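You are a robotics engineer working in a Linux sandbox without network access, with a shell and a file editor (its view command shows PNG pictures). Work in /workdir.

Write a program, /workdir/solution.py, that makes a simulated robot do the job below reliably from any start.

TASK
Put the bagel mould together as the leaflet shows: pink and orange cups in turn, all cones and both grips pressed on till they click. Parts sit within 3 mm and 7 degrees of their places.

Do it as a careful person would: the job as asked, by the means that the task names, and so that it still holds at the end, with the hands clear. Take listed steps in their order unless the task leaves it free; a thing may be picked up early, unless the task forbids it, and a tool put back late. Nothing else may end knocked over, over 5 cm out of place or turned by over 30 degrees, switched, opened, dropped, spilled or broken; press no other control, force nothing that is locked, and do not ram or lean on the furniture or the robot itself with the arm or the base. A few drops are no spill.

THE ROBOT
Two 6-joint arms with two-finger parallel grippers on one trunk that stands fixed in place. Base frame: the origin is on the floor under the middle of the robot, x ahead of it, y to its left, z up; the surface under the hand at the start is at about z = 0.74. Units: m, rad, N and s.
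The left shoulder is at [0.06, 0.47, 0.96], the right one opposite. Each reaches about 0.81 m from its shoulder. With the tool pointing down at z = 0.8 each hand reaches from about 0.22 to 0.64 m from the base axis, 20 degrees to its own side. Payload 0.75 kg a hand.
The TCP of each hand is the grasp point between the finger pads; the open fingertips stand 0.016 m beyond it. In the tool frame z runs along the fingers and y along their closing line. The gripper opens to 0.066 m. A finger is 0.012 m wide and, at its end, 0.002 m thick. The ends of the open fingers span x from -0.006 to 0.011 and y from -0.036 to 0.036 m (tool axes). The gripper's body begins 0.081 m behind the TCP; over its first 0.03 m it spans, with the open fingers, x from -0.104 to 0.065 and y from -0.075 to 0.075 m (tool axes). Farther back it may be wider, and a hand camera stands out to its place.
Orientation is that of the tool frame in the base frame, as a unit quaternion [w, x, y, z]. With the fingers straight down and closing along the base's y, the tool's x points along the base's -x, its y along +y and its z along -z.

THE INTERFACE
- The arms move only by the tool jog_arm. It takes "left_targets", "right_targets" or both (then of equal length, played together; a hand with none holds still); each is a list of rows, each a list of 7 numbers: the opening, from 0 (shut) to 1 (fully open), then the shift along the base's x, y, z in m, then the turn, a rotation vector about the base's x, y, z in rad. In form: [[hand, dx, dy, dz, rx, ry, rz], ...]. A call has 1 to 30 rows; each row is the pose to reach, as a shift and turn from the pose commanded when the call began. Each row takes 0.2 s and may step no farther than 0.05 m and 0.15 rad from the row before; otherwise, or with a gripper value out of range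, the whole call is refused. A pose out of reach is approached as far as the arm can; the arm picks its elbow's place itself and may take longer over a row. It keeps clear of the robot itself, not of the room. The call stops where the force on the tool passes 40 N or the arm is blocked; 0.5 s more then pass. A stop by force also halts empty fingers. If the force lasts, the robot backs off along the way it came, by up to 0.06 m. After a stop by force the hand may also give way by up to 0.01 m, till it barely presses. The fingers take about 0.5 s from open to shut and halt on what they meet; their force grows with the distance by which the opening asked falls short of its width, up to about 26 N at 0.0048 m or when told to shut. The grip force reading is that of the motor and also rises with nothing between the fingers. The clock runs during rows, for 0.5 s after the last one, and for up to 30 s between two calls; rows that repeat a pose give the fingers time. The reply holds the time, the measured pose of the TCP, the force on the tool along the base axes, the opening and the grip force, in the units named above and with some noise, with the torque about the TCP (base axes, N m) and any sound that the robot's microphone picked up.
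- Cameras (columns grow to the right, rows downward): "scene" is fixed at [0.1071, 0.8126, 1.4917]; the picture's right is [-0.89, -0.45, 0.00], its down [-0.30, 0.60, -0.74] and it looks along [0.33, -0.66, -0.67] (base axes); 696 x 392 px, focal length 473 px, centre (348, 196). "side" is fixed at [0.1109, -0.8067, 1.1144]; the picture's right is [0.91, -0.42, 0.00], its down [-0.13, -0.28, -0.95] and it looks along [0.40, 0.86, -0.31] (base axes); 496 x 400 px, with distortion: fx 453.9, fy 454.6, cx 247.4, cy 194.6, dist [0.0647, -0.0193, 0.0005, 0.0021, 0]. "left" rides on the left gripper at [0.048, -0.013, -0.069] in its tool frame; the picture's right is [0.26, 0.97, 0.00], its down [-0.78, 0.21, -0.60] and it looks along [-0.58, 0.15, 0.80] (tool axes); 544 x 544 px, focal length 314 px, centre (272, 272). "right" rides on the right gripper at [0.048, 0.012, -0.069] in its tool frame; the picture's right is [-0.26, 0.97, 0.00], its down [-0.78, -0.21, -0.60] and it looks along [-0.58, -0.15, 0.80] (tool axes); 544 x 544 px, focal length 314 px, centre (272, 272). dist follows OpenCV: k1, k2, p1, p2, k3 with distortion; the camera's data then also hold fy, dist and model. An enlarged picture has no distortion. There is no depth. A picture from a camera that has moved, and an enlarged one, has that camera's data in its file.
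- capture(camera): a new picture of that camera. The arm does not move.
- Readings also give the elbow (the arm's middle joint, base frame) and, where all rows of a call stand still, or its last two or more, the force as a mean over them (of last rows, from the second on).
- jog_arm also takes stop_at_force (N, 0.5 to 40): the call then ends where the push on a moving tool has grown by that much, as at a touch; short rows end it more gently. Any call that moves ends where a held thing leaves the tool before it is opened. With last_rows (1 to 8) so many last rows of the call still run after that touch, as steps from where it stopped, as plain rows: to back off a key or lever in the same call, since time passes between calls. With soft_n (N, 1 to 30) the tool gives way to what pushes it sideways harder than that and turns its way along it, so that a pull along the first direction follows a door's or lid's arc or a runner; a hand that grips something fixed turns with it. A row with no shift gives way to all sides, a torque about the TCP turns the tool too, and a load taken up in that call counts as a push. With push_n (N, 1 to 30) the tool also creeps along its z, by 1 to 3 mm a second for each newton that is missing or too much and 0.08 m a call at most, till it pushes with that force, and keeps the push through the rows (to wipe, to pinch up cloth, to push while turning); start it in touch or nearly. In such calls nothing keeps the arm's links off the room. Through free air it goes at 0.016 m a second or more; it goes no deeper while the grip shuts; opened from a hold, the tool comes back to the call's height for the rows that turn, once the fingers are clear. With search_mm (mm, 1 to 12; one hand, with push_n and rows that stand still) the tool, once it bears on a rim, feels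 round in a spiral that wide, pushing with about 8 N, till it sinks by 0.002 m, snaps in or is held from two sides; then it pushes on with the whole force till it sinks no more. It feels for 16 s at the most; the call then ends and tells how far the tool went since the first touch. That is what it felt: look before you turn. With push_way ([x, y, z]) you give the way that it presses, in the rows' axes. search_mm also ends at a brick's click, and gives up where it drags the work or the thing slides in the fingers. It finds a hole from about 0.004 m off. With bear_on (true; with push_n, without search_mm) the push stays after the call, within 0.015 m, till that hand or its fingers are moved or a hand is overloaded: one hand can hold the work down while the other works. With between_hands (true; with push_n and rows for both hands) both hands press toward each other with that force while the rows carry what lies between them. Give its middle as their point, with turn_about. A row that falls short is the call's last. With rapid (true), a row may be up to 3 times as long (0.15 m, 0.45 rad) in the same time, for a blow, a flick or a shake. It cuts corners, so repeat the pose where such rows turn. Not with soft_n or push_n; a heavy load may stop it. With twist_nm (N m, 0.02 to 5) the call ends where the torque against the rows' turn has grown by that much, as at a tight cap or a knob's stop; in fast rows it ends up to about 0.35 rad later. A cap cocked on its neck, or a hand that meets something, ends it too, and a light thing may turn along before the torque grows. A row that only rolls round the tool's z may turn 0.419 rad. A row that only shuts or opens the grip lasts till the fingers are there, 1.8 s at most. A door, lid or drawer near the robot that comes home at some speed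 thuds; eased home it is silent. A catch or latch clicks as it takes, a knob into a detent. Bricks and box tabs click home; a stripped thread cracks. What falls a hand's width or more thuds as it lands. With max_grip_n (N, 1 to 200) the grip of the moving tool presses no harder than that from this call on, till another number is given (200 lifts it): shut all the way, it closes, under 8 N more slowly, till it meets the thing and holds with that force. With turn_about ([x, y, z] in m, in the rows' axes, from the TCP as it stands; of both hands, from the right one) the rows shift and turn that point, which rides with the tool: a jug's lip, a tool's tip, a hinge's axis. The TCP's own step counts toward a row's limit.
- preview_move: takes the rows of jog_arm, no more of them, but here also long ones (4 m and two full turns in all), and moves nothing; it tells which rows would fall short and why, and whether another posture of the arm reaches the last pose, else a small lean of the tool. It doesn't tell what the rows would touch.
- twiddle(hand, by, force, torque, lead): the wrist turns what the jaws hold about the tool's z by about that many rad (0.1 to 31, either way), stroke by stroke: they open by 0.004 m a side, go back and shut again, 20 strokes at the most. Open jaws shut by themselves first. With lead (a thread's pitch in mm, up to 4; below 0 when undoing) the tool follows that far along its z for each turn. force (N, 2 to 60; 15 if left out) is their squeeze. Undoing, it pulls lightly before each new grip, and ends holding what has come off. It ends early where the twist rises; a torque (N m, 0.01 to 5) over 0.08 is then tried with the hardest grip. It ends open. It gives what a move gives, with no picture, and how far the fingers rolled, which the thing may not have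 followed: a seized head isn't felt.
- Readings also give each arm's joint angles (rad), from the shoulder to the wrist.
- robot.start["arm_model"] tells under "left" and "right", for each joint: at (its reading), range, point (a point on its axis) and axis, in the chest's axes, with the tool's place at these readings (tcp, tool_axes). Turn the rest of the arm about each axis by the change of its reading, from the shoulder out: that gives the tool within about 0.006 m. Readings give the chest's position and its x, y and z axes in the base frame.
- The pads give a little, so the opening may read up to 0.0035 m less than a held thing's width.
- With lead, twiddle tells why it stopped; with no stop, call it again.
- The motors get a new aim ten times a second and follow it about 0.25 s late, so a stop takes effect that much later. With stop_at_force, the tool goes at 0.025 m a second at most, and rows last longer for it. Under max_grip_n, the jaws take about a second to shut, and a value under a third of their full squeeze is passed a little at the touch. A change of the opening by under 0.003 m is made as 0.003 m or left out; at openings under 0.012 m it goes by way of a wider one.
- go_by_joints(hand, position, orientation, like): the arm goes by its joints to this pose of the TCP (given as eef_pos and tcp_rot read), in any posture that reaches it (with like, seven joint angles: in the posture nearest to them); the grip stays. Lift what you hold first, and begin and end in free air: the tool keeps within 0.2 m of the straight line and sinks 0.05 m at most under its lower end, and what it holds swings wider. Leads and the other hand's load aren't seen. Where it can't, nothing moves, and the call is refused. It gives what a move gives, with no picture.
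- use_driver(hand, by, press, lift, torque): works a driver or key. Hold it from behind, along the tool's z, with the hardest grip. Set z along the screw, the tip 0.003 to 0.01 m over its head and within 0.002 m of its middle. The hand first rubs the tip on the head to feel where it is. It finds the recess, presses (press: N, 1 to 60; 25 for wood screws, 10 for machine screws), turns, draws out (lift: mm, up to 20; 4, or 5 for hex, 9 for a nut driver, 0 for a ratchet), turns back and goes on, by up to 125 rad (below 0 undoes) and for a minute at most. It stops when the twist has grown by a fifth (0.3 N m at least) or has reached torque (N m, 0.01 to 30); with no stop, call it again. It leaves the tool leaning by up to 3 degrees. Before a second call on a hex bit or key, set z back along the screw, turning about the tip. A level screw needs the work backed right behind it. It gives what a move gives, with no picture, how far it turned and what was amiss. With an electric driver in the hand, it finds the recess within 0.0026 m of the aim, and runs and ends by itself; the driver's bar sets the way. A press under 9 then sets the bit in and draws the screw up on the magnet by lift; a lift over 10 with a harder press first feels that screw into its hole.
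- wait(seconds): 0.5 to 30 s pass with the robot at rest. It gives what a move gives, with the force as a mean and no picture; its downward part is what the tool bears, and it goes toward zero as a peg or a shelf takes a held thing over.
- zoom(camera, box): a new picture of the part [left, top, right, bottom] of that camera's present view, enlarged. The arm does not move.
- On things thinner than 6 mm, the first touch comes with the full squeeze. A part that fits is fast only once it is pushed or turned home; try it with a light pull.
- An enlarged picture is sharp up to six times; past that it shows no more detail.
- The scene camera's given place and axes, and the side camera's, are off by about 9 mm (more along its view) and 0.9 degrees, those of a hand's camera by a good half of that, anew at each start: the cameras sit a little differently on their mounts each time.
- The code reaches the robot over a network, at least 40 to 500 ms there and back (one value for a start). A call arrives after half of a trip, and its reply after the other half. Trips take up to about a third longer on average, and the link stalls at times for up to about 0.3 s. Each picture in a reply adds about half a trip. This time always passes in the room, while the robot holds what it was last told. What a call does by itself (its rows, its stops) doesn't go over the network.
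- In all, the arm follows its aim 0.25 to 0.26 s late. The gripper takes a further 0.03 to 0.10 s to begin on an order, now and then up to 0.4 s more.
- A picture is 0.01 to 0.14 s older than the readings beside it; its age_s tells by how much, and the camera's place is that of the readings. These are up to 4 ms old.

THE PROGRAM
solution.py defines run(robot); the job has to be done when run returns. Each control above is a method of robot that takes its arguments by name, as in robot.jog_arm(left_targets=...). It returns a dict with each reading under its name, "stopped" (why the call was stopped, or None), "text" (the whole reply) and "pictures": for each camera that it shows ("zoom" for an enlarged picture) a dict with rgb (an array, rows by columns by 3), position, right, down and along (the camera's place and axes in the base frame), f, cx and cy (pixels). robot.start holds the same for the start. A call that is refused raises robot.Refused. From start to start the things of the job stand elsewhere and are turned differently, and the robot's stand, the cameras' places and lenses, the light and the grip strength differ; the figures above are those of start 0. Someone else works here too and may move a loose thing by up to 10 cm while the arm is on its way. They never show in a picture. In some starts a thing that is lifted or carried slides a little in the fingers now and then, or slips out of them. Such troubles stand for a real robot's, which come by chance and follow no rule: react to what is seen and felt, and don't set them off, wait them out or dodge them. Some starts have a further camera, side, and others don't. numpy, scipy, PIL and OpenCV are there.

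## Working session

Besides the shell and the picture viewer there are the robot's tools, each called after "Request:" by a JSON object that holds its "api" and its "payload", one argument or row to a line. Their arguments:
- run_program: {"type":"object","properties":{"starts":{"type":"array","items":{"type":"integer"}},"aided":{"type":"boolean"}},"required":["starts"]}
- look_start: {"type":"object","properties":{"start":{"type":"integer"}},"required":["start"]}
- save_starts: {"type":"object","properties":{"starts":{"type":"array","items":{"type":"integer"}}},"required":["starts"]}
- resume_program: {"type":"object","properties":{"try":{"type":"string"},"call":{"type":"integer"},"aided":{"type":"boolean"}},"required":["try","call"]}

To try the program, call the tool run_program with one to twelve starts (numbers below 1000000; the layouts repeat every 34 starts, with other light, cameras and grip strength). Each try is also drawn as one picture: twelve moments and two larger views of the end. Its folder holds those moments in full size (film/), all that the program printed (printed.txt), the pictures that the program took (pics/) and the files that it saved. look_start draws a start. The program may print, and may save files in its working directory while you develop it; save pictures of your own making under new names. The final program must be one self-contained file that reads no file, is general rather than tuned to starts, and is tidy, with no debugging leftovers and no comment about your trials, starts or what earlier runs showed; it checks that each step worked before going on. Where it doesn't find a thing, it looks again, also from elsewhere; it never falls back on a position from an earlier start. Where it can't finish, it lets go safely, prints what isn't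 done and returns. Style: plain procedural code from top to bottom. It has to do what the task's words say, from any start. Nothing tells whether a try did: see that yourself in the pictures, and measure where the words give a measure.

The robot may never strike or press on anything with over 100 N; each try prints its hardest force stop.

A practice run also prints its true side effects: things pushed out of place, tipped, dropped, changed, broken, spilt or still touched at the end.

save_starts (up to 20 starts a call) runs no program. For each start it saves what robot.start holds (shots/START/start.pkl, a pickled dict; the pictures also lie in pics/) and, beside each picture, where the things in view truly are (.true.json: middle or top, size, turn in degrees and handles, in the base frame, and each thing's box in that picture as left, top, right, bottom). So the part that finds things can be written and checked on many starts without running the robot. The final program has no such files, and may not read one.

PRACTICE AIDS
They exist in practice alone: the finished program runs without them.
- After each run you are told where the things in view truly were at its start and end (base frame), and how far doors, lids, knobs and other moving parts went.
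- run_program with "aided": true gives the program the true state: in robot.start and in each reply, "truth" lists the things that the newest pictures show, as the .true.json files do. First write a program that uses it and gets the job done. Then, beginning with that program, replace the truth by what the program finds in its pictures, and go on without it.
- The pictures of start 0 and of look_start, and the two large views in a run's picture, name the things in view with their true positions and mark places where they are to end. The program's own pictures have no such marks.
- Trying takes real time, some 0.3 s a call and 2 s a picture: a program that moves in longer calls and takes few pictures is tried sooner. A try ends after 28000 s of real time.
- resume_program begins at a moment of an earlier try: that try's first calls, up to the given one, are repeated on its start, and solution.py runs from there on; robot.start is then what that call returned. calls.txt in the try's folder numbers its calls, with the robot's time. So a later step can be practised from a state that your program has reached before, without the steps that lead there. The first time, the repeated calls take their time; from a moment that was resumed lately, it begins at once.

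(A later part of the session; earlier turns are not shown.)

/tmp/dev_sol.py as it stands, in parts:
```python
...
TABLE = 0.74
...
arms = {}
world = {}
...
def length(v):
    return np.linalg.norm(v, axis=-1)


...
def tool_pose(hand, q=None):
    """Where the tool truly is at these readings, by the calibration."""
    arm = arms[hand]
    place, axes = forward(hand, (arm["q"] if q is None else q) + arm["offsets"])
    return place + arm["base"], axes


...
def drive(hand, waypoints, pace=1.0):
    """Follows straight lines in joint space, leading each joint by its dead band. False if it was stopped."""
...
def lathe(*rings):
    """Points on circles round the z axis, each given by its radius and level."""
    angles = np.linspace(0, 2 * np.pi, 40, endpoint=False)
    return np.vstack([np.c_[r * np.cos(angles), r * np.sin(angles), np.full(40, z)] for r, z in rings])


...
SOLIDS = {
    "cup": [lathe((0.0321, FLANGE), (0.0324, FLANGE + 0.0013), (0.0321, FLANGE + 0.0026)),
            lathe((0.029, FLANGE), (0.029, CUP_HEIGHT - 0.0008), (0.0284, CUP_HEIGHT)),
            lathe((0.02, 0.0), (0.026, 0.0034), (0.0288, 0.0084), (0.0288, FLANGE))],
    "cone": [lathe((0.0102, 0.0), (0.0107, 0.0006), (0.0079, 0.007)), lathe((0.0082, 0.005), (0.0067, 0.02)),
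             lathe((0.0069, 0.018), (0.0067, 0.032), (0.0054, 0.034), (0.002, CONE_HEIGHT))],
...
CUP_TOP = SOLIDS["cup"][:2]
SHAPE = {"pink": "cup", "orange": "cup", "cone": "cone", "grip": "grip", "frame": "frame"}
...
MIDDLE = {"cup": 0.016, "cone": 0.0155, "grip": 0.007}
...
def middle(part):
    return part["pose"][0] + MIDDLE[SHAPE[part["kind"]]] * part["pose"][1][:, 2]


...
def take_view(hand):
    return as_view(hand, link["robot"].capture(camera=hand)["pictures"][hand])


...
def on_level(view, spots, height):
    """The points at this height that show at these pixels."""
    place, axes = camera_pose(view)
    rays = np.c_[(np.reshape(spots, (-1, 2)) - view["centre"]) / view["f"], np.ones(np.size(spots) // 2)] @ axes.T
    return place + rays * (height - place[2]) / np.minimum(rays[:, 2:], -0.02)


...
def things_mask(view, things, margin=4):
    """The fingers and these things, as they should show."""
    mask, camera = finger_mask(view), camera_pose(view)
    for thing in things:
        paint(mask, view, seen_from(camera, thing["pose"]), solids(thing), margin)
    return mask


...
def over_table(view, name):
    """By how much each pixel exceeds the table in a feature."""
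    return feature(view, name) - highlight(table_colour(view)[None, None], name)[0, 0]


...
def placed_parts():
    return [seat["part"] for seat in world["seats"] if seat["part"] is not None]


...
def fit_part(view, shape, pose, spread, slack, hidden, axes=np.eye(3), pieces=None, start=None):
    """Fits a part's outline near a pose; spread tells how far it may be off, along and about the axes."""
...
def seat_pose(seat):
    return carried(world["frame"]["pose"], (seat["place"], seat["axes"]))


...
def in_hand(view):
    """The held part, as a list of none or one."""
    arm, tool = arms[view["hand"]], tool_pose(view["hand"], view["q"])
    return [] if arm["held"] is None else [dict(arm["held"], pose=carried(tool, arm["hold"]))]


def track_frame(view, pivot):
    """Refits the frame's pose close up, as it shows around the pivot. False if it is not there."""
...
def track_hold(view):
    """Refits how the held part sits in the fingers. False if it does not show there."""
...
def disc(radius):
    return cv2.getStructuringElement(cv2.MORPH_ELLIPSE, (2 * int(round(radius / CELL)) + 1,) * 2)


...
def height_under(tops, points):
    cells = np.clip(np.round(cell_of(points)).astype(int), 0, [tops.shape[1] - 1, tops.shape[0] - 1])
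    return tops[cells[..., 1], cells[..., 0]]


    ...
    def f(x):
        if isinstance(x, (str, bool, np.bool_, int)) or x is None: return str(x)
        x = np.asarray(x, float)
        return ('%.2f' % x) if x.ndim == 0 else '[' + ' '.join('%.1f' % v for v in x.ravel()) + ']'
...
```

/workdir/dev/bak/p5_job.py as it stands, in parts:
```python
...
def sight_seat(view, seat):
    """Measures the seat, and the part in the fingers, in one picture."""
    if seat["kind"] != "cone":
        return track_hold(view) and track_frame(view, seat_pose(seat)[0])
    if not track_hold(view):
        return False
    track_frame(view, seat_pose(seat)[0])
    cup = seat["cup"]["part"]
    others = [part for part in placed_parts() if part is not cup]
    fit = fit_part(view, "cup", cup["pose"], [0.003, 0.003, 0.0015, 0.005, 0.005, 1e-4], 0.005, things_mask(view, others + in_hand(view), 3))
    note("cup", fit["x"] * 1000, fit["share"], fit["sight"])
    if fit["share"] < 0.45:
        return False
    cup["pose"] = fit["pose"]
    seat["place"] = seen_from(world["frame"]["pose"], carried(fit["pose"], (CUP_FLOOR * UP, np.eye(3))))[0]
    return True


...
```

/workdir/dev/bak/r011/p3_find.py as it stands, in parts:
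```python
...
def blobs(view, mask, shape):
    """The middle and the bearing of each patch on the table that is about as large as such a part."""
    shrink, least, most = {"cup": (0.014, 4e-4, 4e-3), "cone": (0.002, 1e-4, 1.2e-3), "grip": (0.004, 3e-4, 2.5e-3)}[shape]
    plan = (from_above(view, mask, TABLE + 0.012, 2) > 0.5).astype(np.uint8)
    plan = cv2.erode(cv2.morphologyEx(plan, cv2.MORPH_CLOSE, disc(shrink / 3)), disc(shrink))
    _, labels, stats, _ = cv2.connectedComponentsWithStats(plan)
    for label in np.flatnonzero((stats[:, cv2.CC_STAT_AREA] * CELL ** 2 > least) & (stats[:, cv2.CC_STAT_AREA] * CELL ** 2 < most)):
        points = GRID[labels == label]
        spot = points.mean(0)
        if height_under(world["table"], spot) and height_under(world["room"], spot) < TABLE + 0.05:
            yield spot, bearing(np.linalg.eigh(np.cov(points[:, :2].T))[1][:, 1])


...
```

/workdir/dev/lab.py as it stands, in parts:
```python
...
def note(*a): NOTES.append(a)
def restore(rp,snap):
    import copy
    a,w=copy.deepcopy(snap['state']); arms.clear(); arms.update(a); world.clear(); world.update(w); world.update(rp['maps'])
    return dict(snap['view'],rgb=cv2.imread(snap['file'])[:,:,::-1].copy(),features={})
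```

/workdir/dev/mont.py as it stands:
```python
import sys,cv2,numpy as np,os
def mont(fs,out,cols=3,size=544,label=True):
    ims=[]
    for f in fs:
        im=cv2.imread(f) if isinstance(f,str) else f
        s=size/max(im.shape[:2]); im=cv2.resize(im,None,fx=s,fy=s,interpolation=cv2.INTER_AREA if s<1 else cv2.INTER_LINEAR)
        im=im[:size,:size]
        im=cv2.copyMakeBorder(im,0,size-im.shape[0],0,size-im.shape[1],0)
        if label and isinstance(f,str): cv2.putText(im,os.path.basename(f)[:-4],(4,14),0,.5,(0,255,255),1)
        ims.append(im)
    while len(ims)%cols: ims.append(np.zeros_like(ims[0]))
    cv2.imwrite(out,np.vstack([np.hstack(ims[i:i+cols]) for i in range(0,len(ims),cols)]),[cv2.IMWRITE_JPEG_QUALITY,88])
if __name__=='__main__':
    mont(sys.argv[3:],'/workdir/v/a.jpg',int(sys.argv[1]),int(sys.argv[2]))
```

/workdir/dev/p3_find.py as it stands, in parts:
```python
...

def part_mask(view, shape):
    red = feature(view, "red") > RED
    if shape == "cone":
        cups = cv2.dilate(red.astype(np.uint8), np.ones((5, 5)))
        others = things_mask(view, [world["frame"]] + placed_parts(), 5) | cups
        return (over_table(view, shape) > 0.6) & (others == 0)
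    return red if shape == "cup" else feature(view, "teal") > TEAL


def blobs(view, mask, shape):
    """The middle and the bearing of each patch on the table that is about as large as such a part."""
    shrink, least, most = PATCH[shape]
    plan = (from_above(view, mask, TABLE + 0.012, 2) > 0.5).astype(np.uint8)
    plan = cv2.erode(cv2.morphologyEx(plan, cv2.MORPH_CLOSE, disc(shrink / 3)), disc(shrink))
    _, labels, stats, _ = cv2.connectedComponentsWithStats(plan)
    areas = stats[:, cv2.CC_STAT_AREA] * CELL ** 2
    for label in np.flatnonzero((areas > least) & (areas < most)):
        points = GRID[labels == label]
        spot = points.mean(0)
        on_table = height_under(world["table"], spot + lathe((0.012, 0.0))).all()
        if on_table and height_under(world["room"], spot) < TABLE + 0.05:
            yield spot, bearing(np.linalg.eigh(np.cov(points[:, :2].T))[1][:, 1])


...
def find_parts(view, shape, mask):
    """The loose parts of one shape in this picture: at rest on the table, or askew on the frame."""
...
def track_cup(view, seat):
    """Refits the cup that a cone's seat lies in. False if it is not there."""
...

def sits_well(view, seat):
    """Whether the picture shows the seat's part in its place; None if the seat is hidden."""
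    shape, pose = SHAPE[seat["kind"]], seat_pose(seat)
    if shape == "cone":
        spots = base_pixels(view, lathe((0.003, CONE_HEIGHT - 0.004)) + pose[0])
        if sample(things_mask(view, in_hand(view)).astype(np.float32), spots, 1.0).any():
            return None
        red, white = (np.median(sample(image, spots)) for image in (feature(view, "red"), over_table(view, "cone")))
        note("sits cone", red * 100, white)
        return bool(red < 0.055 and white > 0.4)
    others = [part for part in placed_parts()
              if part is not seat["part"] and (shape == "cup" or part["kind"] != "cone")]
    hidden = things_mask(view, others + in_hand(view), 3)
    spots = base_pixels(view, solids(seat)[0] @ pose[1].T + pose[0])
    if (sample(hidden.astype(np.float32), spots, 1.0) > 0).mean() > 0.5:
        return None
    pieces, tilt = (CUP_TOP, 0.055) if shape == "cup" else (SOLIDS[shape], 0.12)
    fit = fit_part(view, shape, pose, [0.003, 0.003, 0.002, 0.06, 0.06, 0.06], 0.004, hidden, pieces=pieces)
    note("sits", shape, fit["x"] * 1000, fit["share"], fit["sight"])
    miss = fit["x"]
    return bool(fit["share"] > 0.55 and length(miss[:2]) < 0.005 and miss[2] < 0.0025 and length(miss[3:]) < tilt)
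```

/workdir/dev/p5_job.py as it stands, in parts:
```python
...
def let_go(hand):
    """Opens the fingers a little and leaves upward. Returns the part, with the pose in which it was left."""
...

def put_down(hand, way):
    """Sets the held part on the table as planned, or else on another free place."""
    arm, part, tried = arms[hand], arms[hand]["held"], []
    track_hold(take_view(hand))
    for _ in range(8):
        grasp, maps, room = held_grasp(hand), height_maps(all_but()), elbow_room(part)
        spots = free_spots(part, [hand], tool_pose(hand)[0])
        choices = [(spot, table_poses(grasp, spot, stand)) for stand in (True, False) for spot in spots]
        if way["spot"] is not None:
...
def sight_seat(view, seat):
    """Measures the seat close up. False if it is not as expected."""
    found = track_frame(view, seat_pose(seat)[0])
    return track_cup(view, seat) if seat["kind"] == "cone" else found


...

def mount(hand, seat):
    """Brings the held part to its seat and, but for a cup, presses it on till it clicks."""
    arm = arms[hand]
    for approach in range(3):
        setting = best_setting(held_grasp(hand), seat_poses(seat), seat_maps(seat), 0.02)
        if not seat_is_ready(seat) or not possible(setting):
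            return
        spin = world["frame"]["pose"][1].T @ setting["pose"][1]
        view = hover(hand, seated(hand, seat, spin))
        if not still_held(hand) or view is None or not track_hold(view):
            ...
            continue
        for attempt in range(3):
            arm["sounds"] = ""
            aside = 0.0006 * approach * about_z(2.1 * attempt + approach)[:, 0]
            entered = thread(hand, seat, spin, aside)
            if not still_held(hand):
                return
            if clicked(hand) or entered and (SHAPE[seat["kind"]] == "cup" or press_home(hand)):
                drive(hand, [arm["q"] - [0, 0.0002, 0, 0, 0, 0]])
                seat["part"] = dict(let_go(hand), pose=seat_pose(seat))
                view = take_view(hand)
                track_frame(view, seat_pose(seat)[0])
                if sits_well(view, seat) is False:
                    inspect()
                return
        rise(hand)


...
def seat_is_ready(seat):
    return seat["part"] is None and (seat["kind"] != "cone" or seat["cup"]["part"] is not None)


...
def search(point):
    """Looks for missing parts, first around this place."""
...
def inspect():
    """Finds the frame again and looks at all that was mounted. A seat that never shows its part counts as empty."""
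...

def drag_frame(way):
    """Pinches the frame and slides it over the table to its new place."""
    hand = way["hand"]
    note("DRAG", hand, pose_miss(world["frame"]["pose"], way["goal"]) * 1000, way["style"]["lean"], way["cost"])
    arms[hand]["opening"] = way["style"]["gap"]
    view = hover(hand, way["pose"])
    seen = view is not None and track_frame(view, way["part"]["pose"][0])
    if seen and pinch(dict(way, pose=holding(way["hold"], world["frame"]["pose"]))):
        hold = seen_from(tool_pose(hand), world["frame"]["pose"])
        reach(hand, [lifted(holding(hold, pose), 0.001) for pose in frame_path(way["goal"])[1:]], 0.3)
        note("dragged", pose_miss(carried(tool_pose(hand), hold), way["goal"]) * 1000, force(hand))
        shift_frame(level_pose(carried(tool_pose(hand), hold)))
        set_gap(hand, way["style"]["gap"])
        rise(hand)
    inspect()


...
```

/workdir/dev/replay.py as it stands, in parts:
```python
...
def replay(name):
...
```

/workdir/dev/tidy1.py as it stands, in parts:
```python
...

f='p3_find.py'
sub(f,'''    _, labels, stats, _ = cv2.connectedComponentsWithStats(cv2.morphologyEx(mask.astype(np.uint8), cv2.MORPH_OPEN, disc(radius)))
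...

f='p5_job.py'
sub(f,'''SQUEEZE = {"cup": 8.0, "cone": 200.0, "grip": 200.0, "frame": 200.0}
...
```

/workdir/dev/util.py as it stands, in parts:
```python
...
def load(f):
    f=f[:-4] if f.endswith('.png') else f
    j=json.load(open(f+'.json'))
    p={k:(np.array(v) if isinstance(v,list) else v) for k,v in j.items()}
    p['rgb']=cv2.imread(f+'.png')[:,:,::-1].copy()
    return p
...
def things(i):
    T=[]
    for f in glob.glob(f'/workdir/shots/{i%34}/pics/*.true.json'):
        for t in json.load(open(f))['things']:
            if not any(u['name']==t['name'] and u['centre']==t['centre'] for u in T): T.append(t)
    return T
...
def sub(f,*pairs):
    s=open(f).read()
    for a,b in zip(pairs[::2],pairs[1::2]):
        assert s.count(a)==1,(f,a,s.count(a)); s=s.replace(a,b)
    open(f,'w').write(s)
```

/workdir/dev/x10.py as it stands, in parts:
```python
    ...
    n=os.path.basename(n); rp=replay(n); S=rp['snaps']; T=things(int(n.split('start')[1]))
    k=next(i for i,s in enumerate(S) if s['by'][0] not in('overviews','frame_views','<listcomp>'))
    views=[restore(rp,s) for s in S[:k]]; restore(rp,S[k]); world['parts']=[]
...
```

```bash
cd /workdir/dev; cat lab.py replay.py notes.py util.py; echo ------; cat y3.py; echo -----; cat y4.py; echo -----; cat y5.py; ls /tmp/rp_* | head -80; ls /workdir /workdir/tries 2>/dev/null | head -40
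```

```text
# loads the solution's parts and a run's log for offline work
import sys,os,glob,pickle,json,time
sys.path.insert(0,'/workdir/dev')
for _f in ('p1_arm','p2_see','p3_find','p4_plan','p5_job'):
    if os.path.exists(f'/workdir/dev/{_f}.py'): exec(compile(open(f'/workdir/dev/{_f}.py').read(),_f,'exec'))
from util import load,things
from mont import mont
np.set_printoptions(linewidth=200,suppress=True)
def fresh():
    world.clear()
    for h in SIDE: arms[h]=dict(offsets=np.zeros(6),base=np.zeros(3),camera=(MOUNT_PLACE[h],MOUNT_AXES[h]),mount=(MOUNT_PLACE[h],MOUNT_AXES[h]),opening=FULL_GAP,held=None,surveys=0)
def run_views(folder):
    L=pickle.load(open(f'/workdir/runs/{folder}/log.pkl','rb')); fs=[f for f in sorted(glob.glob(f'/workdir/runs/{folder}/pics/*.png'),key=lambda f:int(os.path.basename(f).split('_')[0])) if not os.path.basename(f).startswith('000')]
    out=[]
    for i,(name,kw,r) in enumerate(L):
        if name in('zoom','capture'):
            f=fs[len(out)]; v=as_view(kw['camera'],load(f)); v.update(file=f,kind=name,call=i); out.append(v)
        else: take_readings(r)
    return out
def draw(view,pose,outline,im=None,col=(0,0,255),k=1):
    im=cv2.resize(view['rgb'][:,:,::-1],None,fx=k,fy=k,interpolation=cv2.INTER_CUBIC) if im is None else im
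    L=silhouette(view,pose,outline) if isinstance(outline,list) else outline
    s,n=line_normals(view,pose,L)
    for u,m in zip((s+.5)*k-.5,n):
        if abs(u).max()<5000: cv2.line(im,tuple(np.round(u*16).astype(int)),tuple(np.round((u+2*m)*16).astype(int)),col,1,cv2.LINE_AA,4)
    return im
from replay import replay
NOTES=[]
def note(*a): NOTES.append(a)
def restore(rp,snap):
    import copy
    a,w=copy.deepcopy(snap['state']); arms.clear(); arms.update(a); world.clear(); world.update(w); world.update(rp['maps'])
    return dict(snap['view'],rgb=cv2.imread(snap['file'])[:,:,::-1].copy(),features={})
# replays a run offline and keeps the program's state at every picture
import sys,os,glob,pickle,copy,numpy as np,cv2
sys.path.insert(0,'/workdir/dev')
from util import load
class Done(BaseException): pass
def replay(name):
    d='/workdir/runs/'+name; cache='/tmp/rp_%s.pkl'%name
    if os.path.exists(cache): return pickle.load(open(cache,'rb'))
    src=open(d+'/solution.py').read().split('LIMIT_S=')[0]; G={}; exec(compile(src,'sol','exec'),G); G['note']=lambda *a:None
    L=pickle.load(open(d+'/log.pkl','rb')); fs=[f for f in sorted(glob.glob(d+'/pics/*.png'),key=lambda f:int(os.path.basename(f).split('_')[0])) if not os.path.basename(f).startswith('000')]
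    snaps=[]; st=dict(i=0,p=0)
    class R:
        class Refused(Exception): pass
        start=pickle.load(open(d+'/start.pkl','rb'))
        def __getattr__(s,name):
            def g(**kw):
                if st['i']>=len(L) or L[st['i']][0]!=name: raise Done
                r=dict(L[st['i']][2]); st['i']+=1
                if name in('capture','zoom'):
                    c=list(r['pictures'])[0]; r['pictures']={c:dict(r['pictures'][c],rgb=cv2.imread(fs[st['p']])[:,:,::-1].copy())}; st['p']+=1
                return r
            return g
    tv=G['take_view']
    def take_view(*a,**k):
        v=tv(*a,**k); w={k:x for k,x in G['world'].items() if k not in('table','room','reserved')}
        snaps.append(dict(call=st['i'],file=fs[st['p']-1],view={k:x for k,x in v.items() if k not in('rgb','features')},state=copy.deepcopy((G['arms'],w)),by=[sys._getframe(i).f_code.co_name for i in (1,2)])); return v
    G['take_view']=take_view
    try: G['run'](R())
    except Done: print('diverged at',st['i'],'of',len(L))
    out=dict(snaps=snaps,maps={k:G['world'].get(k) for k in('table','room','reserved')}); pickle.dump(out,open(cache,'wb')); return out
if __name__=='__main__':
    for n in sys.argv[1:]: replay(n)
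_NOTES = None
def _last():
    return next((e[2] for e in globals().get('LOG', [])[::-1] if 'left_force' in e[2]), {})
def force(hand): return _last().get(hand + '_force', [0, 0, 0])
def note(*a):
    global _NOTES
    if _NOTES is None: _NOTES = open('notes.txt', 'w')
    def f(x):
        if isinstance(x, (str, bool, np.bool_, int)) or x is None: return str(x)
        x = np.asarray(x, float)
        return ('%.2f' % x) if x.ndim == 0 else '[' + ' '.join('%.1f' % v for v in x.ravel()) + ']'
    _NOTES.write('%d/%.0fs ' % (len(globals().get('LOG', [])), _last().get('time_s', 0)) + ' '.join(f(x) for x in a) + '\n'); _NOTES.flush()
def chosen_seats(): return world['seats']
import sys,json,pickle,glob,os
sys.path.insert(0,'/workdir/dev')
from kin import *
def load(f):
    f=f[:-4] if f.endswith('.png') else f
    j=json.load(open(f+'.json'))
    p={k:(np.array(v) if isinstance(v,list) else v) for k,v in j.items()}
    p['rgb']=cv2.imread(f+'.png')[:,:,::-1].copy()
    return p
def project(pic, P):
    d = np.asarray(P) - pic['position']
    z = d @ pic['along']
    return np.stack([pic['cx'] + pic['f'] * (d @ pic['right']) / z, pic['cy'] + pic['f'] * (d @ pic['down']) / z], -1)
def things(i):
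    T=[]
    for f in glob.glob(f'/workdir/shots/{i%34}/pics/*.true.json'):
        for t in json.load(open(f))['things']:
            if not any(u['name']==t['name'] and u['centre']==t['centre'] for u in T): T.append(t)
    return T
def cam_R(pic):
    M=np.array([pic['right'],pic['down'],pic['along']]).T
    u,_,v=np.linalg.svd(M); return u@v

def sub(f,*pairs):
    s=open(f).read()
    for a,b in zip(pairs[::2],pairs[1::2]):
        assert s.count(a)==1,(f,a,s.count(a)); s=s.replace(a,b)
    open(f,'w').write(s)
------
exec(open('/workdir/dev/lab.py').read())
rp=replay('019_start116'); P=np.array([.301,.06,.748]); ims=[]
for sn in rp['snaps'][:16]+[s for s in rp['snaps'] if 534<s['call']<565]:
    if 'table' not in rp['maps'] : continue
    v=restore(rp,sn); u=base_pixels(v,P)
    if not (0<u[0]<544 and 0<u[1]<544) or finger_mask(v)[int(u[1]),int(u[0])]: continue
    if world['frame']['pose'] is None: continue
    m=part_mask(v,'cone'); B=[b for b in blobs(v,m,'cone') if length(b[0][:2]-P[:2])<.03]
    t=world['table'].copy(); world['table'][:]=1; B2=[b for b in blobs(v,m,'cone') if length(b[0][:2]-P[:2])<.03]; F=[(np.round(middle(p)*1000),round(p['merit'],2)) for p in find_parts(v,'cone',m) if length(middle(p)[:2]-P[:2])<.03]; world['table'][:]=t
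    print(sn['call'],sn['by'],np.round(u),len(B),len(B2),F)
    im=v['rgb'][:,:,::-1].copy(); c=cv2.findContours(t,cv2.RETR_EXTERNAL,cv2.CHAIN_APPROX_NONE)[0][0][:,0]
    for q in base_pixels(v,GRID[c[:,1],c[:,0]]+TABLE*UP):
        if abs(q).max()<2000: cv2.circle(im,tuple(np.round(q).astype(int)),0,(0,0,255),1)
    a=cv2.getRectSubPix(im,(110,110),tuple(map(float,u))); b=cv2.getRectSubPix((m*255).astype(np.uint8),(110,110),tuple(map(float,u)))
    ims.append(cv2.resize(np.vstack([a,cv2.cvtColor(b,8)]),None,fx=2,fy=2))
print('table x0',GRID[0,np.flatnonzero(world['table'][int(cell_of(P)[1])])[0],0])
cv2.imwrite('/workdir/v/a.jpg',np.hstack(ims[:6]))
-----
import glob,re,numpy as np,os
S=[]
for d in sorted(glob.glob('/workdir/runs/01[24569]_*')):
    if not os.path.exists(d+'/notes.txt'): continue
    kind=None; g=[]; sh=[]; insp=False; ins=[]
    for l in open(d+'/notes.txt'):
        w=l.split()
        if w[1]=='PLAN': kind=w[2]; insp=False
        if w[1] in('INSPECT',): insp=True
        if w[1]=='DRAG': kind=None
        if w[1]=='gap' and kind in('pink','orange'): g.append(float(w[2]))
        if w[1]=='sits' and w[2]=='cup':
            v=[float(x) for x in re.findall(r'-?\d+\.\d+',' '.join(w[3:]))]; (ins if insp else sh).append(v)
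    print(os.path.basename(d),'gap %.0f-%.0f'%(min(g),max(g)),'close',' '.join('%.2f'%v[6]+('(z%.1f)'%v[2] if v[6]<.85 or v[2]>2 else '') for v in sh if v[6]<.93 or v[2]>2),'| insp',' '.join('%d'%(v[6]*100) for v in ins[-6:]))
-----
exec(open('/workdir/dev/lab.py').read())
def multi(view,seat):
    pose=seat_pose(seat); others=[p for p in placed_parts() if p is not seat['part']]; hidden=things_mask(view,others+in_hand(view),3)
    starts=[np.zeros(6)]+[np.r_[0,0,.0035,.11*np.cos(a),.11*np.sin(a),0] for a in np.radians([0,90,180,270])]+[np.r_[0,0,.004,0,0,0]]
    return [fit_part(view,'cup',pose,[.003,.003,.003,.08,.08,.06],.004,hidden,pieces=CUP_TOP,start=s) for s in starts]
ims=[]
for name,calls in (('019_start112',(249,274,388,752)),('016_start64',(594,605))):
    rp=replay(name)
    for sn in rp['snaps']:
        if sn['call'] not in calls: continue
        v=restore(rp,sn); seats=[s for s in world['seats'] if SHAPE[s['kind']]=='cup' and s['part'] is not None]
        if sn['by'][1]=='inspect' or sn['by'][0]=='overviews': print('note_frame',note_frame(v))
        if name=='019_start112': seats=[s for s in seats if length(seat_pose(s)[0][:2]-[.62,-.135])<.02]
        else: seats=seats[:3]
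        for tr in (0,1):
            if tr: NOTES.clear(); track_frame(v,world['frame']['pose'][0] if name!='019_start112' else seat_pose(seats[0])[0]); print('  track',np.round(NOTES[-1][1],1),round(NOTES[-1][2],2))
            for s in seats:
                F=multi(v,s); b=max(F,key=lambda f:f['count'])
                print(name,sn['call'],sn['by'],tr,' '.join('%.2f'%f['share'] for f in F),'best',np.round(b['x']*1000,1),'first',np.round(F[0]['x']*1000))
        u=base_pixels(v,seat_pose(s)[0]+.02*UP); cam=camera_pose(v); im=draw(v,seen_from(cam,F[0]['pose']),CUP_TOP,k=2); im=draw(v,seen_from(cam,b['pose']),CUP_TOP,im,(0,255,0),k=2)
        ims.append(cv2.getRectSubPix(im,(440,440),tuple(map(float,u*2))))
cv2.imwrite('/workdir/v/a.jpg',np.vstack([np.hstack(ims[:3]),np.hstack(ims[3:6])]))
/tmp/rp_009_start12.pkl
/tmp/rp_009_start18.pkl
/tmp/rp_009_start27.pkl
/tmp/rp_009_start3.pkl
/tmp/rp_009_start30.pkl
/tmp/rp_009_start6.pkl
/tmp/rp_010_start12.pkl
/tmp/rp_010_start18.pkl
/tmp/rp_010_start27.pkl
/tmp/rp_010_start30.pkl
/tmp/rp_010_start6.pkl
/tmp/rp_011_start0.pkl
/tmp/rp_011_start10.pkl
/tmp/rp_011_start13.pkl
/tmp/rp_011_start15.pkl
/tmp/rp_011_start2.pkl
/tmp/rp_011_start20.pkl
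/tmp/rp_011_start24.pkl
/tmp/rp_011_start28.pkl
/tmp/rp_011_start31.pkl
/tmp/rp_011_start32.pkl
/tmp/rp_011_start33.pkl
/tmp/rp_011_start7.pkl
/tmp/rp_012_start11.pkl
/tmp/rp_012_start19.pkl
/tmp/rp_012_start4.pkl
/tmp/rp_012_start5.pkl
/tmp/rp_012_start58.pkl
/tmp/rp_012_start8.pkl
/tmp/rp_016_start64.pkl
/tmp/rp_019_start112.pkl
/tmp/rp_019_start116.pkl
/workdir:
dev
pics
runs
shots
solution.py
start0
v
```

```bash
cd /workdir/dev; cat > y6.py <<'E'
exec(open('/workdir/dev/lab.py').read())
def multi(view,seat):
    hidden=things_mask(view,[p for p in placed_parts() if p is not seat['part']]+in_hand(view),3)
    starts=[np.zeros(6)]+[(0,0,.004,*t,0) for t in [(0,0),(.11,0),(-.11,0),(0,.11),(0,-.11)]]
    return [fit_part(view,'cup',seat_pose(seat),[.003,.003,.003,.08,.08,.06],.004,hidden,pieces=CUP_TOP,start=s) for s in starts]
out=[]
for name in sys.argv[1:]:
    rp=replay(name); prev=None
    for sn in rp['snaps']:
        if sn['by'][0] not in('mount','thread') and sn['by']!=['hover','mount']: continue
        v=restore(rp,sn); arm=arms[v['hand']]; tp=tool_pose(v['hand'],v['q'])[0]
        cups=[s for s in world['seats'] if SHAPE[s['kind']]=='cup' and s['part'] is not None]
        if not cups: continue
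        s=min(cups,key=lambda s:length((seat_pose(s)[0]-tp)[:2]))
        if length((seat_pose(s)[0]-tp)[:2])>.025: continue
        cone=[c for c in world['seats'] if c.get('cup') is s][0]
        if cone['part'] is not None: continue
        if sn['by'][0]=='mount': tag='rel'
        elif arm['held'] is not None and arm['held']['kind']=='cone': tag=sn['by'][0]; track_hold(v)
        else: continue
        track_frame(v,seat_pose(s)[0]); t=time.time(); F=multi(v,s); b=max(F,key=lambda f:f['count'])
        out.append((name,sn['call'],tag,b['share'],b['sight'],b['x'][2]*1000,length(b['x'][3:5]),F[0]['share'],F[0]['x'][2]*1000,time.time()-t))
pickle.dump(out,open('/tmp/y6_%s.pkl'%sys.argv[1],'wb'))
E
A=$(ls /tmp/rp_01[1269]* | sed 's/.*rp_//; s/.pkl//'); N=$(echo $A | wc -w); H1=$(echo $A | cut -d' ' -f1-10); H2=$(echo $A | cut -d' ' -f11-); rm -f /tmp/y6_*; (OMP_NUM_THREADS=1 python3 y6.py $H1 & OMP_NUM_THREADS=1 python3 y6.py $H2; wait) 2>&1 | tail; python3 - <<'E'
import pickle,glob,numpy as np
O=sum((pickle.load(open(f,'rb')) for f in glob.glob('/tmp/y6_*.pkl')),[])
for tag in ('rel','hover','thread'):
    R=[o for o in O if o[2]==tag]; z=np.array([o[5] for o in R]); s=np.array([o[3] for o in R])
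    print(tag,len(R),'z pct',np.round(np.percentile(z,[0,5,50,95,100]),1),'share',np.round(np.percentile(s,[0,5,50]),2),'t',np.mean([o[-1] for o in R]))
    for o in R:
        if o[5]>1.9 or o[3]<.75: print('  ',o[0],o[1],' '.join('%.2f'%x for x in o[3:9]))
E
```

```text
rel 126 z pct [-1.  -0.4  0.5  1.   5.7] share [0.88 0.97 0.99] t 0.07693487689608619
   019_start112 249 0.88 1.00 5.67 0.08 0.60 -2.80
   011_start13 293 0.93 1.00 4.01 0.13 0.99 3.39
   011_start31 215 0.98 1.00 3.99 0.12 0.98 3.97
hover 136 z pct [-1.  -0.5  0.3  1.1  5.2] share [0.79 0.96 0.99] t 0.07494779194102567
   016_start64 540 0.89 0.65 2.57 0.02 0.88 2.56
   019_start112 386 0.96 0.62 5.19 0.04 0.41 -3.27
   019_start112 407 0.99 0.52 5.10 0.06 0.36 -0.02
   011_start31 419 0.95 0.68 3.11 0.08 0.95 3.10
   011_start31 455 0.97 0.69 2.45 0.11 0.97 2.45
thread 183 z pct [-0.9 -0.5  0.3  1.5  5.5] share [0.8  0.95 0.99] t 0.07625939416103676
   019_start112 388 0.95 0.57 5.46 0.04 0.83 -4.39
   019_start112 392 0.95 0.56 5.38 0.05 0.55 -0.37
   019_start112 400 0.93 0.57 5.50 0.06 0.57 -2.35
   019_start112 409 0.98 0.56 5.49 0.02 0.78 -4.31
   011_start31 421 0.93 0.66 3.54 0.09 0.93 3.55
   011_start31 427 0.95 0.64 3.63 0.09 0.95 3.63
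   011_start31 439 0.95 0.66 3.35 0.10 0.95 3.35
```

```bash
cd /workdir/dev; python3 y3.py; python3 - <<'E'
import pickle,glob,numpy as np
for f in sorted(glob.glob('/tmp/rp_01*.pkl')):
    import sys; sys.path.insert(0,'/workdir/dev')
    t=pickle.load(open(f,'rb'))['maps']['table']
    xs=np.arange(.1,1.1,.002); ys=np.arange(-.9,.9,.002)
    print(f[8:-4],' '.join('%.3f'%xs[np.flatnonzero(t[int((y+.9)/.002)])[0]] if t[int((y+.9)/.002)].any() else '-' for y in(-.45,-.3,0,.3,.45)),'y %.3f %.3f'%tuple(ys[np.flatnonzero(t[:,200])[[0,-1]]]),'xmax %.3f'%xs[np.flatnonzero(t[450])[-1]])
E
```

```text
25 ['frame_views', 'calibrate'] [311. 531.] 1 1 []
48 ['looks_at', 'search'] [238. 500.] 0 0 []
540 ['looks_at', 'search'] [282. 497.] 0 1 [(array([298.,  64., 750.]), np.float64(0.71))]
544 ['overviews', 'looks_at'] [ 43. 517.] 0 1 [(array([297.,  66., 750.]), np.float64(0.66))]
549 ['overviews', 'looks_at'] [348. 218.] 0 1 [(array([297.,  64., 749.]), np.float64(0.52))]
552 ['overviews', 'looks_at'] [216. 406.] 0 1 [(array([297.,  64., 749.]), np.float64(0.52))]
561 ['overviews', 'looks_at'] [182. 129.] 0 0 []
564 ['overviews', 'looks_at'] [230. 437.] 0 0 []
table x0 0.29000000000000015
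010_start12 0.246 0.246 0.248 0.250 0.250 y -0.520 0.678 xmax 0.904
010_start18 0.292 0.292 0.292 0.294 0.296 y -0.618 0.578 xmax 0.944
010_start27 0.246 0.246 0.244 0.244 0.246 y -0.668 0.528 xmax 0.936
010_start30 0.246 0.246 0.248 0.250 0.250 y -0.620 0.578 xmax 0.940
010_start6 0.240 0.240 0.240 0.242 0.244 y -0.668 0.528 xmax 0.894
011_start0 0.298 0.296 0.298 0.300 0.300 y -0.520 0.676 xmax 0.966
011_start10 0.294 0.294 0.298 0.302 0.304 y -0.674 0.524 xmax 0.982
011_start13 0.240 0.240 0.240 0.242 0.242 y -0.570 0.626 xmax 0.908
011_start15 0.250 0.246 0.250 0.252 0.254 y -0.474 0.722 xmax 0.924
011_start2 0.242 0.242 0.242 0.244 0.244 y -0.566 0.628 xmax 0.934
011_start20 0.194 0.194 0.196 0.196 0.198 y -0.616 0.580 xmax 0.888
011_start24 0.244 0.246 0.248 0.252 0.254 y -0.622 0.576 xmax 0.940
011_start28 0.298 0.298 0.296 0.294 0.294 y -0.566 0.632 xmax 0.960
011_start31 0.300 0.300 0.298 0.296 0.296 y -0.614 0.582 xmax 0.974
011_start32 0.244 0.244 0.246 0.248 0.248 y -0.570 0.626 xmax 0.932
011_start33 0.260 0.254 0.248 0.242 0.238 y -0.560 0.640 xmax 0.934
011_start7 0.244 0.244 0.250 0.254 0.258 y -0.524 0.672 xmax 0.932
012_start11 0.296 0.294 0.292 0.290 0.290 y -0.614 0.584 xmax 0.972
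012_start19 0.250 0.250 0.252 0.252 0.254 y -0.670 0.528 xmax 0.942
012_start4 0.244 0.244 0.242 0.240 0.240 y -0.566 0.628 xmax 0.902
012_start5 0.246 0.246 0.248 0.250 0.252 y -0.620 0.576 xmax 0.938
012_start58 0.246 0.246 0.250 0.252 0.254 y -0.624 0.574 xmax 0.942
012_start8 0.244 0.246 0.248 0.250 0.254 y -0.576 0.624 xmax 0.940
016_start64 0.244 0.246 0.248 0.250 0.250 y -0.618 0.578 xmax 0.936
019_start112 0.296 0.296 0.298 0.300 0.302 y -0.674 0.524 xmax 0.980
019_start116 - 0.294 0.290 0.288 0.288 y -0.416 0.782 xmax 0.978
```

View /workdir/v/a.jpg

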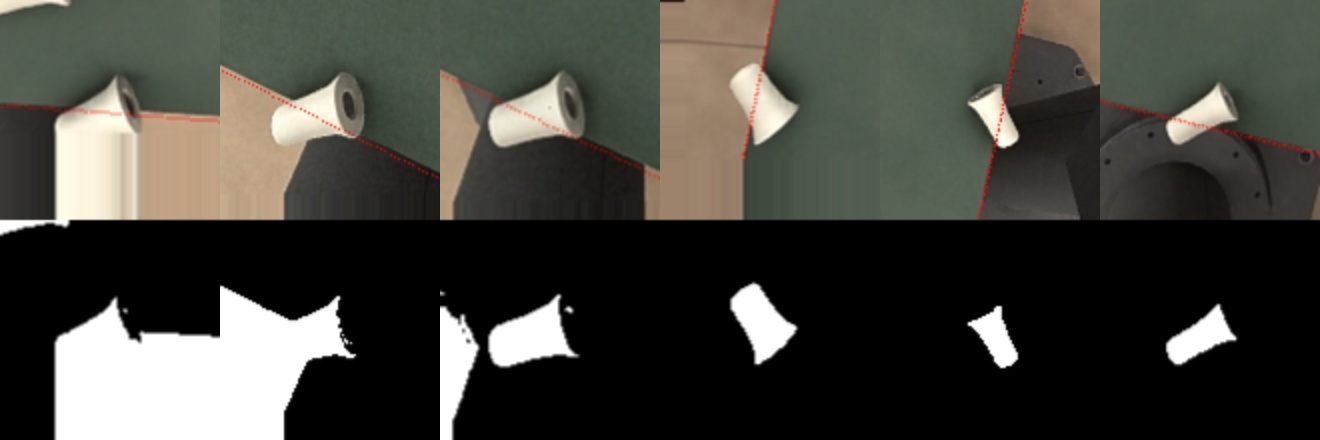

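```bash
cd /workdir/dev; cp p3_find.py bak/p3_before_fix.py; cp p5_job.py bak/p5_before_fix.py; python3 - <<'E'
from util import sub
sub('p3_find.py',
'''def part_mask(view, shape):
''','''def shows_table(view):
    """Where the line of sight meets the table's top, rather than the floor beyond its edge."""
    rows, columns = view["rgb"].shape[:2]
    places = on_level(view, np.mgrid[:columns, :rows].T, TABLE)
    return height_under(cv2.erode(world["table"], disc(0.006)), places).reshape(rows, columns) > 0


def part_mask(view, shape):
''',
'''        return (over_table(view, shape) > 0.6) & (others == 0)
''','''        return (over_table(view, shape) > np.where(shows_table(view), 0.6, 1.1)) & (others == 0)
''',
'''        on_table = height_under(world["table"], spot + lathe((0.012, 0.0))).all()
        if on_table and height_under(world["room"], spot) < TABLE + 0.05:
''','''        if height_under(world["table"], spot) and height_under(world["room"], spot) < TABLE + 0.05:
''',
'''def sits_well(view, seat):
''','''def note_jam(view, seat):
    """Whether a close picture shows the seat's cup stuck above its place; if so, it counts as loose again."""
    cup, spread = seat["part"], [0.003, 0.003, 0.003, 0.08, 0.08, 0.06]
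    hidden = things_mask(view, [part for part in placed_parts() if part is not cup] + in_hand(view), 3)
    tilts = (0, 0), (0.11, 0), (-0.11, 0), (0, 0.11), (0, -0.11)
    starts = [np.zeros(6)] + [(0, 0, 0.004, *tilt, 0) for tilt in tilts]
    fits = [fit_part(view, "cup", seat_pose(seat), spread, 0.004, hidden, pieces=CUP_TOP, start=x) for x in starts]
    fit = max(fits, key=lambda fit: fit["count"])
    jammed = fit["share"] > 0.8 and fit["x"][2] > 0.0028 and length(fit["x"][:2]) < 0.005
    note("JAM" if jammed else "no jam", fit["x"] * 1000, fit["share"])
    if jammed:
        seat["part"] = None
        world["parts"].append(dict(cup, pose=fit["pose"], failures=[]))
    return jammed


def sits_well(view, seat):
''',
'''    pieces, tilt = (CUP_TOP, 0.055) if shape == "cup" else (SOLIDS[shape], 0.12)
''','''    pieces = CUP_TOP if shape == "cup" else SOLIDS[shape]
''',
'length(miss[3:]) < tilt)','length(miss[3:]) < 0.12)')
sub('p5_job.py',
'''    return track_cup(view, seat) if seat["kind"] == "cone" else found
''','''    if seat["kind"] != "cone":
        return found
    return not note_jam(view, seat["cup"]) and track_cup(view, seat)
''',
'''def mount(hand, seat):
''','''def leave_mounted(hand, seat):
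    """Lets go of the part in its seat and looks whether it sits there."""
    drive(hand, [arms[hand]["q"] - [0, 0.0002, 0, 0, 0, 0]])
    seat["part"] = dict(let_go(hand), pose=seat_pose(seat))
    view = take_view(hand)
    track_frame(view, seat_pose(seat)[0])
    jammed = SHAPE[seat["kind"]] == "cup" and note_jam(view, seat)
    if not jammed and sits_well(view, seat) is False:
        inspect()


def mount(hand, seat):
''',
'''                drive(hand, [arm["q"] - [0, 0.0002, 0, 0, 0, 0]])
                seat["part"] = dict(let_go(hand), pose=seat_pose(seat))
                view = take_view(hand)
                track_frame(view, seat_pose(seat)[0])
                if sits_well(view, seat) is False:
                    inspect()
                return
''','''                leave_mounted(hand, seat)
                return
            if not seat_is_ready(seat):
                break
''')
E
cat > y7.py <<'E'
exec(open('/workdir/dev/lab.py').read())
new=dict(part_mask=part_mask,blobs=blobs)
src=open('/workdir/dev/bak/p3_before_fix.py').read(); import re
G=globals()
def grab(n): return re.search(r'def %s\(.*?\n\n\n'%n,src,re.S).group(0)
exec(grab('part_mask')); exec(grab('blobs')); old=dict(part_mask=part_mask,blobs=blobs)
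ims=[]
for name in sys.argv[1:]:
    rp=replay(name); n=0
    for sn in rp['snaps']:
        if not (sn['by'][0] in('overviews','frame_views','looks_at','<listcomp>') or sn['by'] in(['hover','take'],['hover','put_down'])): continue
        v=restore(rp,sn)
        if world['frame']['pose'] is None or sn['call']<40:
            later=next(s for s in rp['snaps'] if s['by']==['hover','take'] or s['by']==['hover','drag_frame']); restore(rp,later)
        n+=1
        for shape in MIDDLE:
            R=[]
            for impl in (old,new):
                G.update(impl); m=part_mask(v,shape)&(things_mask(v,in_hand(v),8)==0); R.append((m,list(blobs(v,m,shape))))
            diff=[[b for b in R[i][1] if all(length(b[0]-c[0])>.004 for c in R[1-i][1])] for i in (0,1)]
            if not diff[0] and not diff[1]: continue
            for i,impl in enumerate((old,new)):
                if not diff[i]: continue
                G.update(impl); G['blobs']=lambda *a:diff[i]; F=find_parts(v,shape,R[i][0])
                for p in F:
                    print(name,sn['call'],sn['by'][0],shape,'only in',('old','new')[i],np.round(middle(p)*1000),round(p['merit'],2),flush=True)
    print(name,n,'views',flush=True)
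E
A=$(ls /tmp/rp_01[1269]* | sed 's/.*rp_//; s/.pkl//'); H1=$(echo $A | cut -d' ' -f1-10); H2=$(echo $A | cut -d' ' -f11-); (OMP_NUM_THREADS=1 python3 y7.py $H1 & OMP_NUM_THREADS=1 python3 y7.py $H2; wait) 2>&1 | tail -80
```

```text
011_start0 55 views
011_start33 57 views
011_start10 537 hover cone only in old [952. 244. 749.] 0.04
011_start7 62 views
011_start10 68 views
012_start11 59 views
011_start13 65 views
011_start15 58 views
012_start19 67 views
012_start4 56 views
011_start2 60 views
012_start5 59 views
011_start20 61 views
012_start58 54 views
011_start24 72 views
011_start28 27 frame_views cone only in new [ 339. -300.  749.] 0.53
011_start28 294 hover cone only in new [624. 598. 749.] 0.13
012_start8 59 views
011_start28 452 hover cone only in new [334. 529. 748.] 0.03
011_start28 66 views
016_start64 65 views
011_start31 56 views
019_start112 371 hover cone only in old [678. 467. 748.] -0.02
019_start112 59 views
019_start116 8 overviews cone only in new [298.  63. 749.] 0.62
019_start116 11 overviews cone only in new [297.  64. 749.] 0.58
019_start116 20 overviews cone only in new [296.  64. 749.] 0.54
019_start116 23 overviews cone only in new [297.  64. 749.] 0.52
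019_start116 25 frame_views cone only in new [300.  65. 750.] 0.26
011_start32 51 views
019_start116 48 looks_at cone only in new [298.  64. 749.] 0.65
019_start116 57 overviews cone only in new [297.  64. 749.] 0.53
019_start116 60 overviews cone only in new [297.  64. 749.] 0.52
019_start116 69 overviews cone only in new [299.  62. 748.] 0.41
019_start116 72 overviews cone only in new [298.  63. 749.] 0.63
019_start116 230 hover cone only in new [297.  63. 749.] 0.81
019_start116 332 hover cone only in new [300.  64. 749.] 0.74
019_start116 341 hover cone only in new [295.  71. 749.] 0.34
019_start116 415 hover cone only in new [297.  65. 749.] 0.56
019_start116 505 hover cone only in new [297.  62. 748.] 0.79
019_start116 540 looks_at cone only in new [298.  64. 750.] 0.71
019_start116 544 overviews cone only in new [297.  66. 750.] 0.66
019_start116 549 overviews cone only in new [297.  64. 749.] 0.52
019_start116 552 overviews cone only in new [297.  64. 749.] 0.52
019_start116 561 overviews cone only in new [298.  63. 749.] 0.59
019_start116 564 overviews cone only in new [297.  64. 749.] 0.63
019_start116 572 looks_at cone only in new [298.  64. 750.] 0.71
019_start116 576 overviews cone only in new [297.  66. 749.] 0.62
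019_start116 581 overviews cone only in new [296.  64. 749.] 0.54
019_start116 584 overviews cone only in new [297.  64. 749.] 0.51
019_start116 593 overviews cone only in new [298.  62. 749.] 0.65
019_start116 596 overviews cone only in new [297.  64. 749.] 0.58
019_start116 604 looks_at cone only in new [298.  64. 750.] 0.71
019_start116 613 overviews cone only in new [297.  64. 749.] 0.53
019_start116 616 overviews cone only in new [297.  64. 749.] 0.5
019_start116 625 overviews cone only in new [299.  62. 749.] 0.48
019_start116 628 overviews cone only in new [298.  63. 749.] 0.57
019_start116 636 looks_at cone only in new [298.  64. 750.] 0.71
019_start116 640 overviews cone only in new [297.  66. 749.] 0.65
019_start116 645 overviews cone only in new [296.  64. 749.] 0.54
019_start116 648 overviews cone only in new [297.  64. 749.] 0.53
019_start116 657 overviews cone only in new [298.  62. 749.] 0.61
019_start116 660 overviews cone only in new [297.  64. 749.] 0.64
019_start116 800 looks_at cone only in new [298.  65. 750.] 0.7
019_start116 103 views
```

```bash
cd /workdir/dev; python3 -c "
from util import things
print([(t['name'],t['centre']) for t in things(28) if 'cone' in t['name']])"; ./build.sh 4000 p1_arm.py p2_see.py p3_find.py p4_plan.py p5_job.py notes.py; python3 -c "import ast;ast.parse(open('/workdir/solution.py').read())"
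```

```text
[('centre cone', [0.364, -0.23, 0.748]), ('centre cone', [0.381, -0.366, 0.748]), ('centre cone', [0.338, -0.306, 0.748]), ('centre cone', [0.565, -0.176, 0.748]), ('centre cone', [0.566, -0.422, 0.748]), ('centre cone', [0.647, -0.147, 0.748])]
```

Request:
{"api": "run_program", "payload": {
  "starts": [112,116]
}}

```text
start 112: the program ran to its end; ended at 1338 s after 972 calls; force stops 0; side effects: none; picture: runs/020_start112/film.png
truly, at the start (base frame, m): mould frame middle [0.585, -0.05, 0.753], turned -92.0 degrees; pink ring cup middle [0.37, 0.191, 0.754], turned 46.0 degrees; orange ring cup middle [0.642, 0.192, 0.754], turned -34.0 degrees; pink ring cup middle [0.599, 0.411, 0.754], turned -11.0 degrees; orange ring cup middle [0.512, 0.189, 0.754], turned 3.0 degrees; pink ring cup middle [0.41, 0.295, 0.754], turned 32.0 degrees; orange ring cup middle [0.412, 0.031, 0.754], turned -178.0 degrees; centre cone middle [0.43, -0.301, 0.748], turned 167.0 degrees; centre cone middle [0.447, -0.104, 0.748], turned -23.0 degrees; centre cone middle [0.439, -0.182, 0.748], turned -73.0 degrees; centre cone middle [0.555, -0.413, 0.748], turned 45.0 degrees; centre cone middle [0.706, -0.393, 0.748], turned 104.0 degrees; centre cone middle [0.341, -0.079, 0.748], turned 129.0 degrees; end grip middle [0.604, -0.323, 0.748], turned -3.0 degrees; end grip middle [0.64, -0.504, 0.748], turned -78.0 degrees
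truly, at the end (base frame, m): mould frame middle [0.561, -0.051, 0.753], turned -78.0 degrees; pink ring cup middle [0.602, -0.043, 0.757], turned 42.0 degrees; orange ring cup middle [0.52, -0.06, 0.757], turned -11.0 degrees; pink ring cup middle [0.538, -0.142, 0.757], turned -120.0 degrees; orange ring cup middle [0.585, 0.04, 0.757], turned 70.0 degrees; pink ring cup middle [0.503, 0.024, 0.757], turned 85.0 degrees; orange ring cup middle [0.62, -0.125, 0.757], turned 105.0 degrees; centre cone middle [0.62, -0.125, 0.765], turned 5.0 degrees; centre cone middle [0.503, 0.024, 0.765], turned -64.0 degrees; centre cone middle [0.585, 0.04, 0.765], turned -76.0 degrees; centre cone middle [0.52, -0.06, 0.765], turned 17.0 degrees; centre cone middle [0.538, -0.142, 0.765], turned -53.0 degrees; centre cone middle [0.602, -0.043, 0.765], turned -142.0 degrees; end grip middle [0.592, -0.196, 0.765], turned 101.0 degrees; end grip middle [0.531, 0.094, 0.765], turned 102.0 degrees
The mould is complete.
real 1519 in calls 1447 calls 972 cpu 76

start 116: the program ran to its end; ended at 1171 s after 686 calls; force stops 0; side effects: none; picture: runs/020_start116/film.png
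truly, at the start (base frame, m): mould frame middle [0.603, 0.147, 0.753], turned 97.0 degrees; pink ring cup middle [0.39, 0.222, 0.754], turned -93.0 degrees; orange ring cup middle [0.662, 0.421, 0.754], turned 119.0 degrees; pink ring cup middle [0.372, 0.356, 0.754], turned -145.0 degrees; orange ring cup middle [0.498, 0.451, 0.754], turned 33.0 degrees; pink ring cup middle [0.618, 0.527, 0.754], turned -5.0 degrees; orange ring cup middle [0.359, 0.475, 0.754], turned -108.0 degrees; centre cone middle [0.364, 0.106, 0.748], turned 122.0 degrees; centre cone middle [0.672, -0.19, 0.748], turned 75.0 degrees; centre cone middle [0.399, 0.028, 0.748], turned 53.0 degrees; centre cone middle [0.301, 0.06, 0.748], turned 135.0 degrees; centre cone middle [0.455, 0.111, 0.748], turned 18.0 degrees; centre cone middle [0.439, -0.345, 0.748], turned 80.0 degrees; end grip middle [0.439, -0.199, 0.748], turned 78.0 degrees; end grip middle [0.411, -0.066, 0.748], turned 136.0 degrees
truly, at the end (base frame, m): mould frame middle [0.557, 0.059, 0.753], turned 84.0 degrees; pink ring cup middle [0.523, 0.146, 0.757], turned -63.0 degrees; orange ring cup middle [0.591, -0.028, 0.757], turned 146.0 degrees; pink ring cup middle [0.599, 0.054, 0.757], turned -3.0 degrees; orange ring cup middle [0.607, 0.138, 0.757], turned -31.0 degrees; pink ring cup middle [0.507, -0.021, 0.757], turned -39.0 degrees; orange ring cup middle [0.514, 0.064, 0.757], turned 131.0 degrees; centre cone middle [0.507, -0.021, 0.765], turned 41.0 degrees; centre cone middle [0.523, 0.146, 0.765], turned -16.0 degrees; centre cone middle [0.599, 0.054, 0.765], turned -54.0 degrees; centre cone middle [0.514, 0.064, 0.765], turned -62.0 degrees; centre cone middle [0.591, -0.028, 0.765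], turned 115.0 degrees; centre cone middle [0.607, 0.138, 0.765], turned -21.0 degrees; end grip middle [0.542, -0.088, 0.765], turned -96.0 degrees; end grip middle [0.571, 0.206, 0.765], turned 84.0 degrees; pumpkin seed jar middle [0.505, -0.78, 0.778], turned -80.0 degrees
The mould is complete.
real 1250 in calls 1195 calls 686 cpu 57
```

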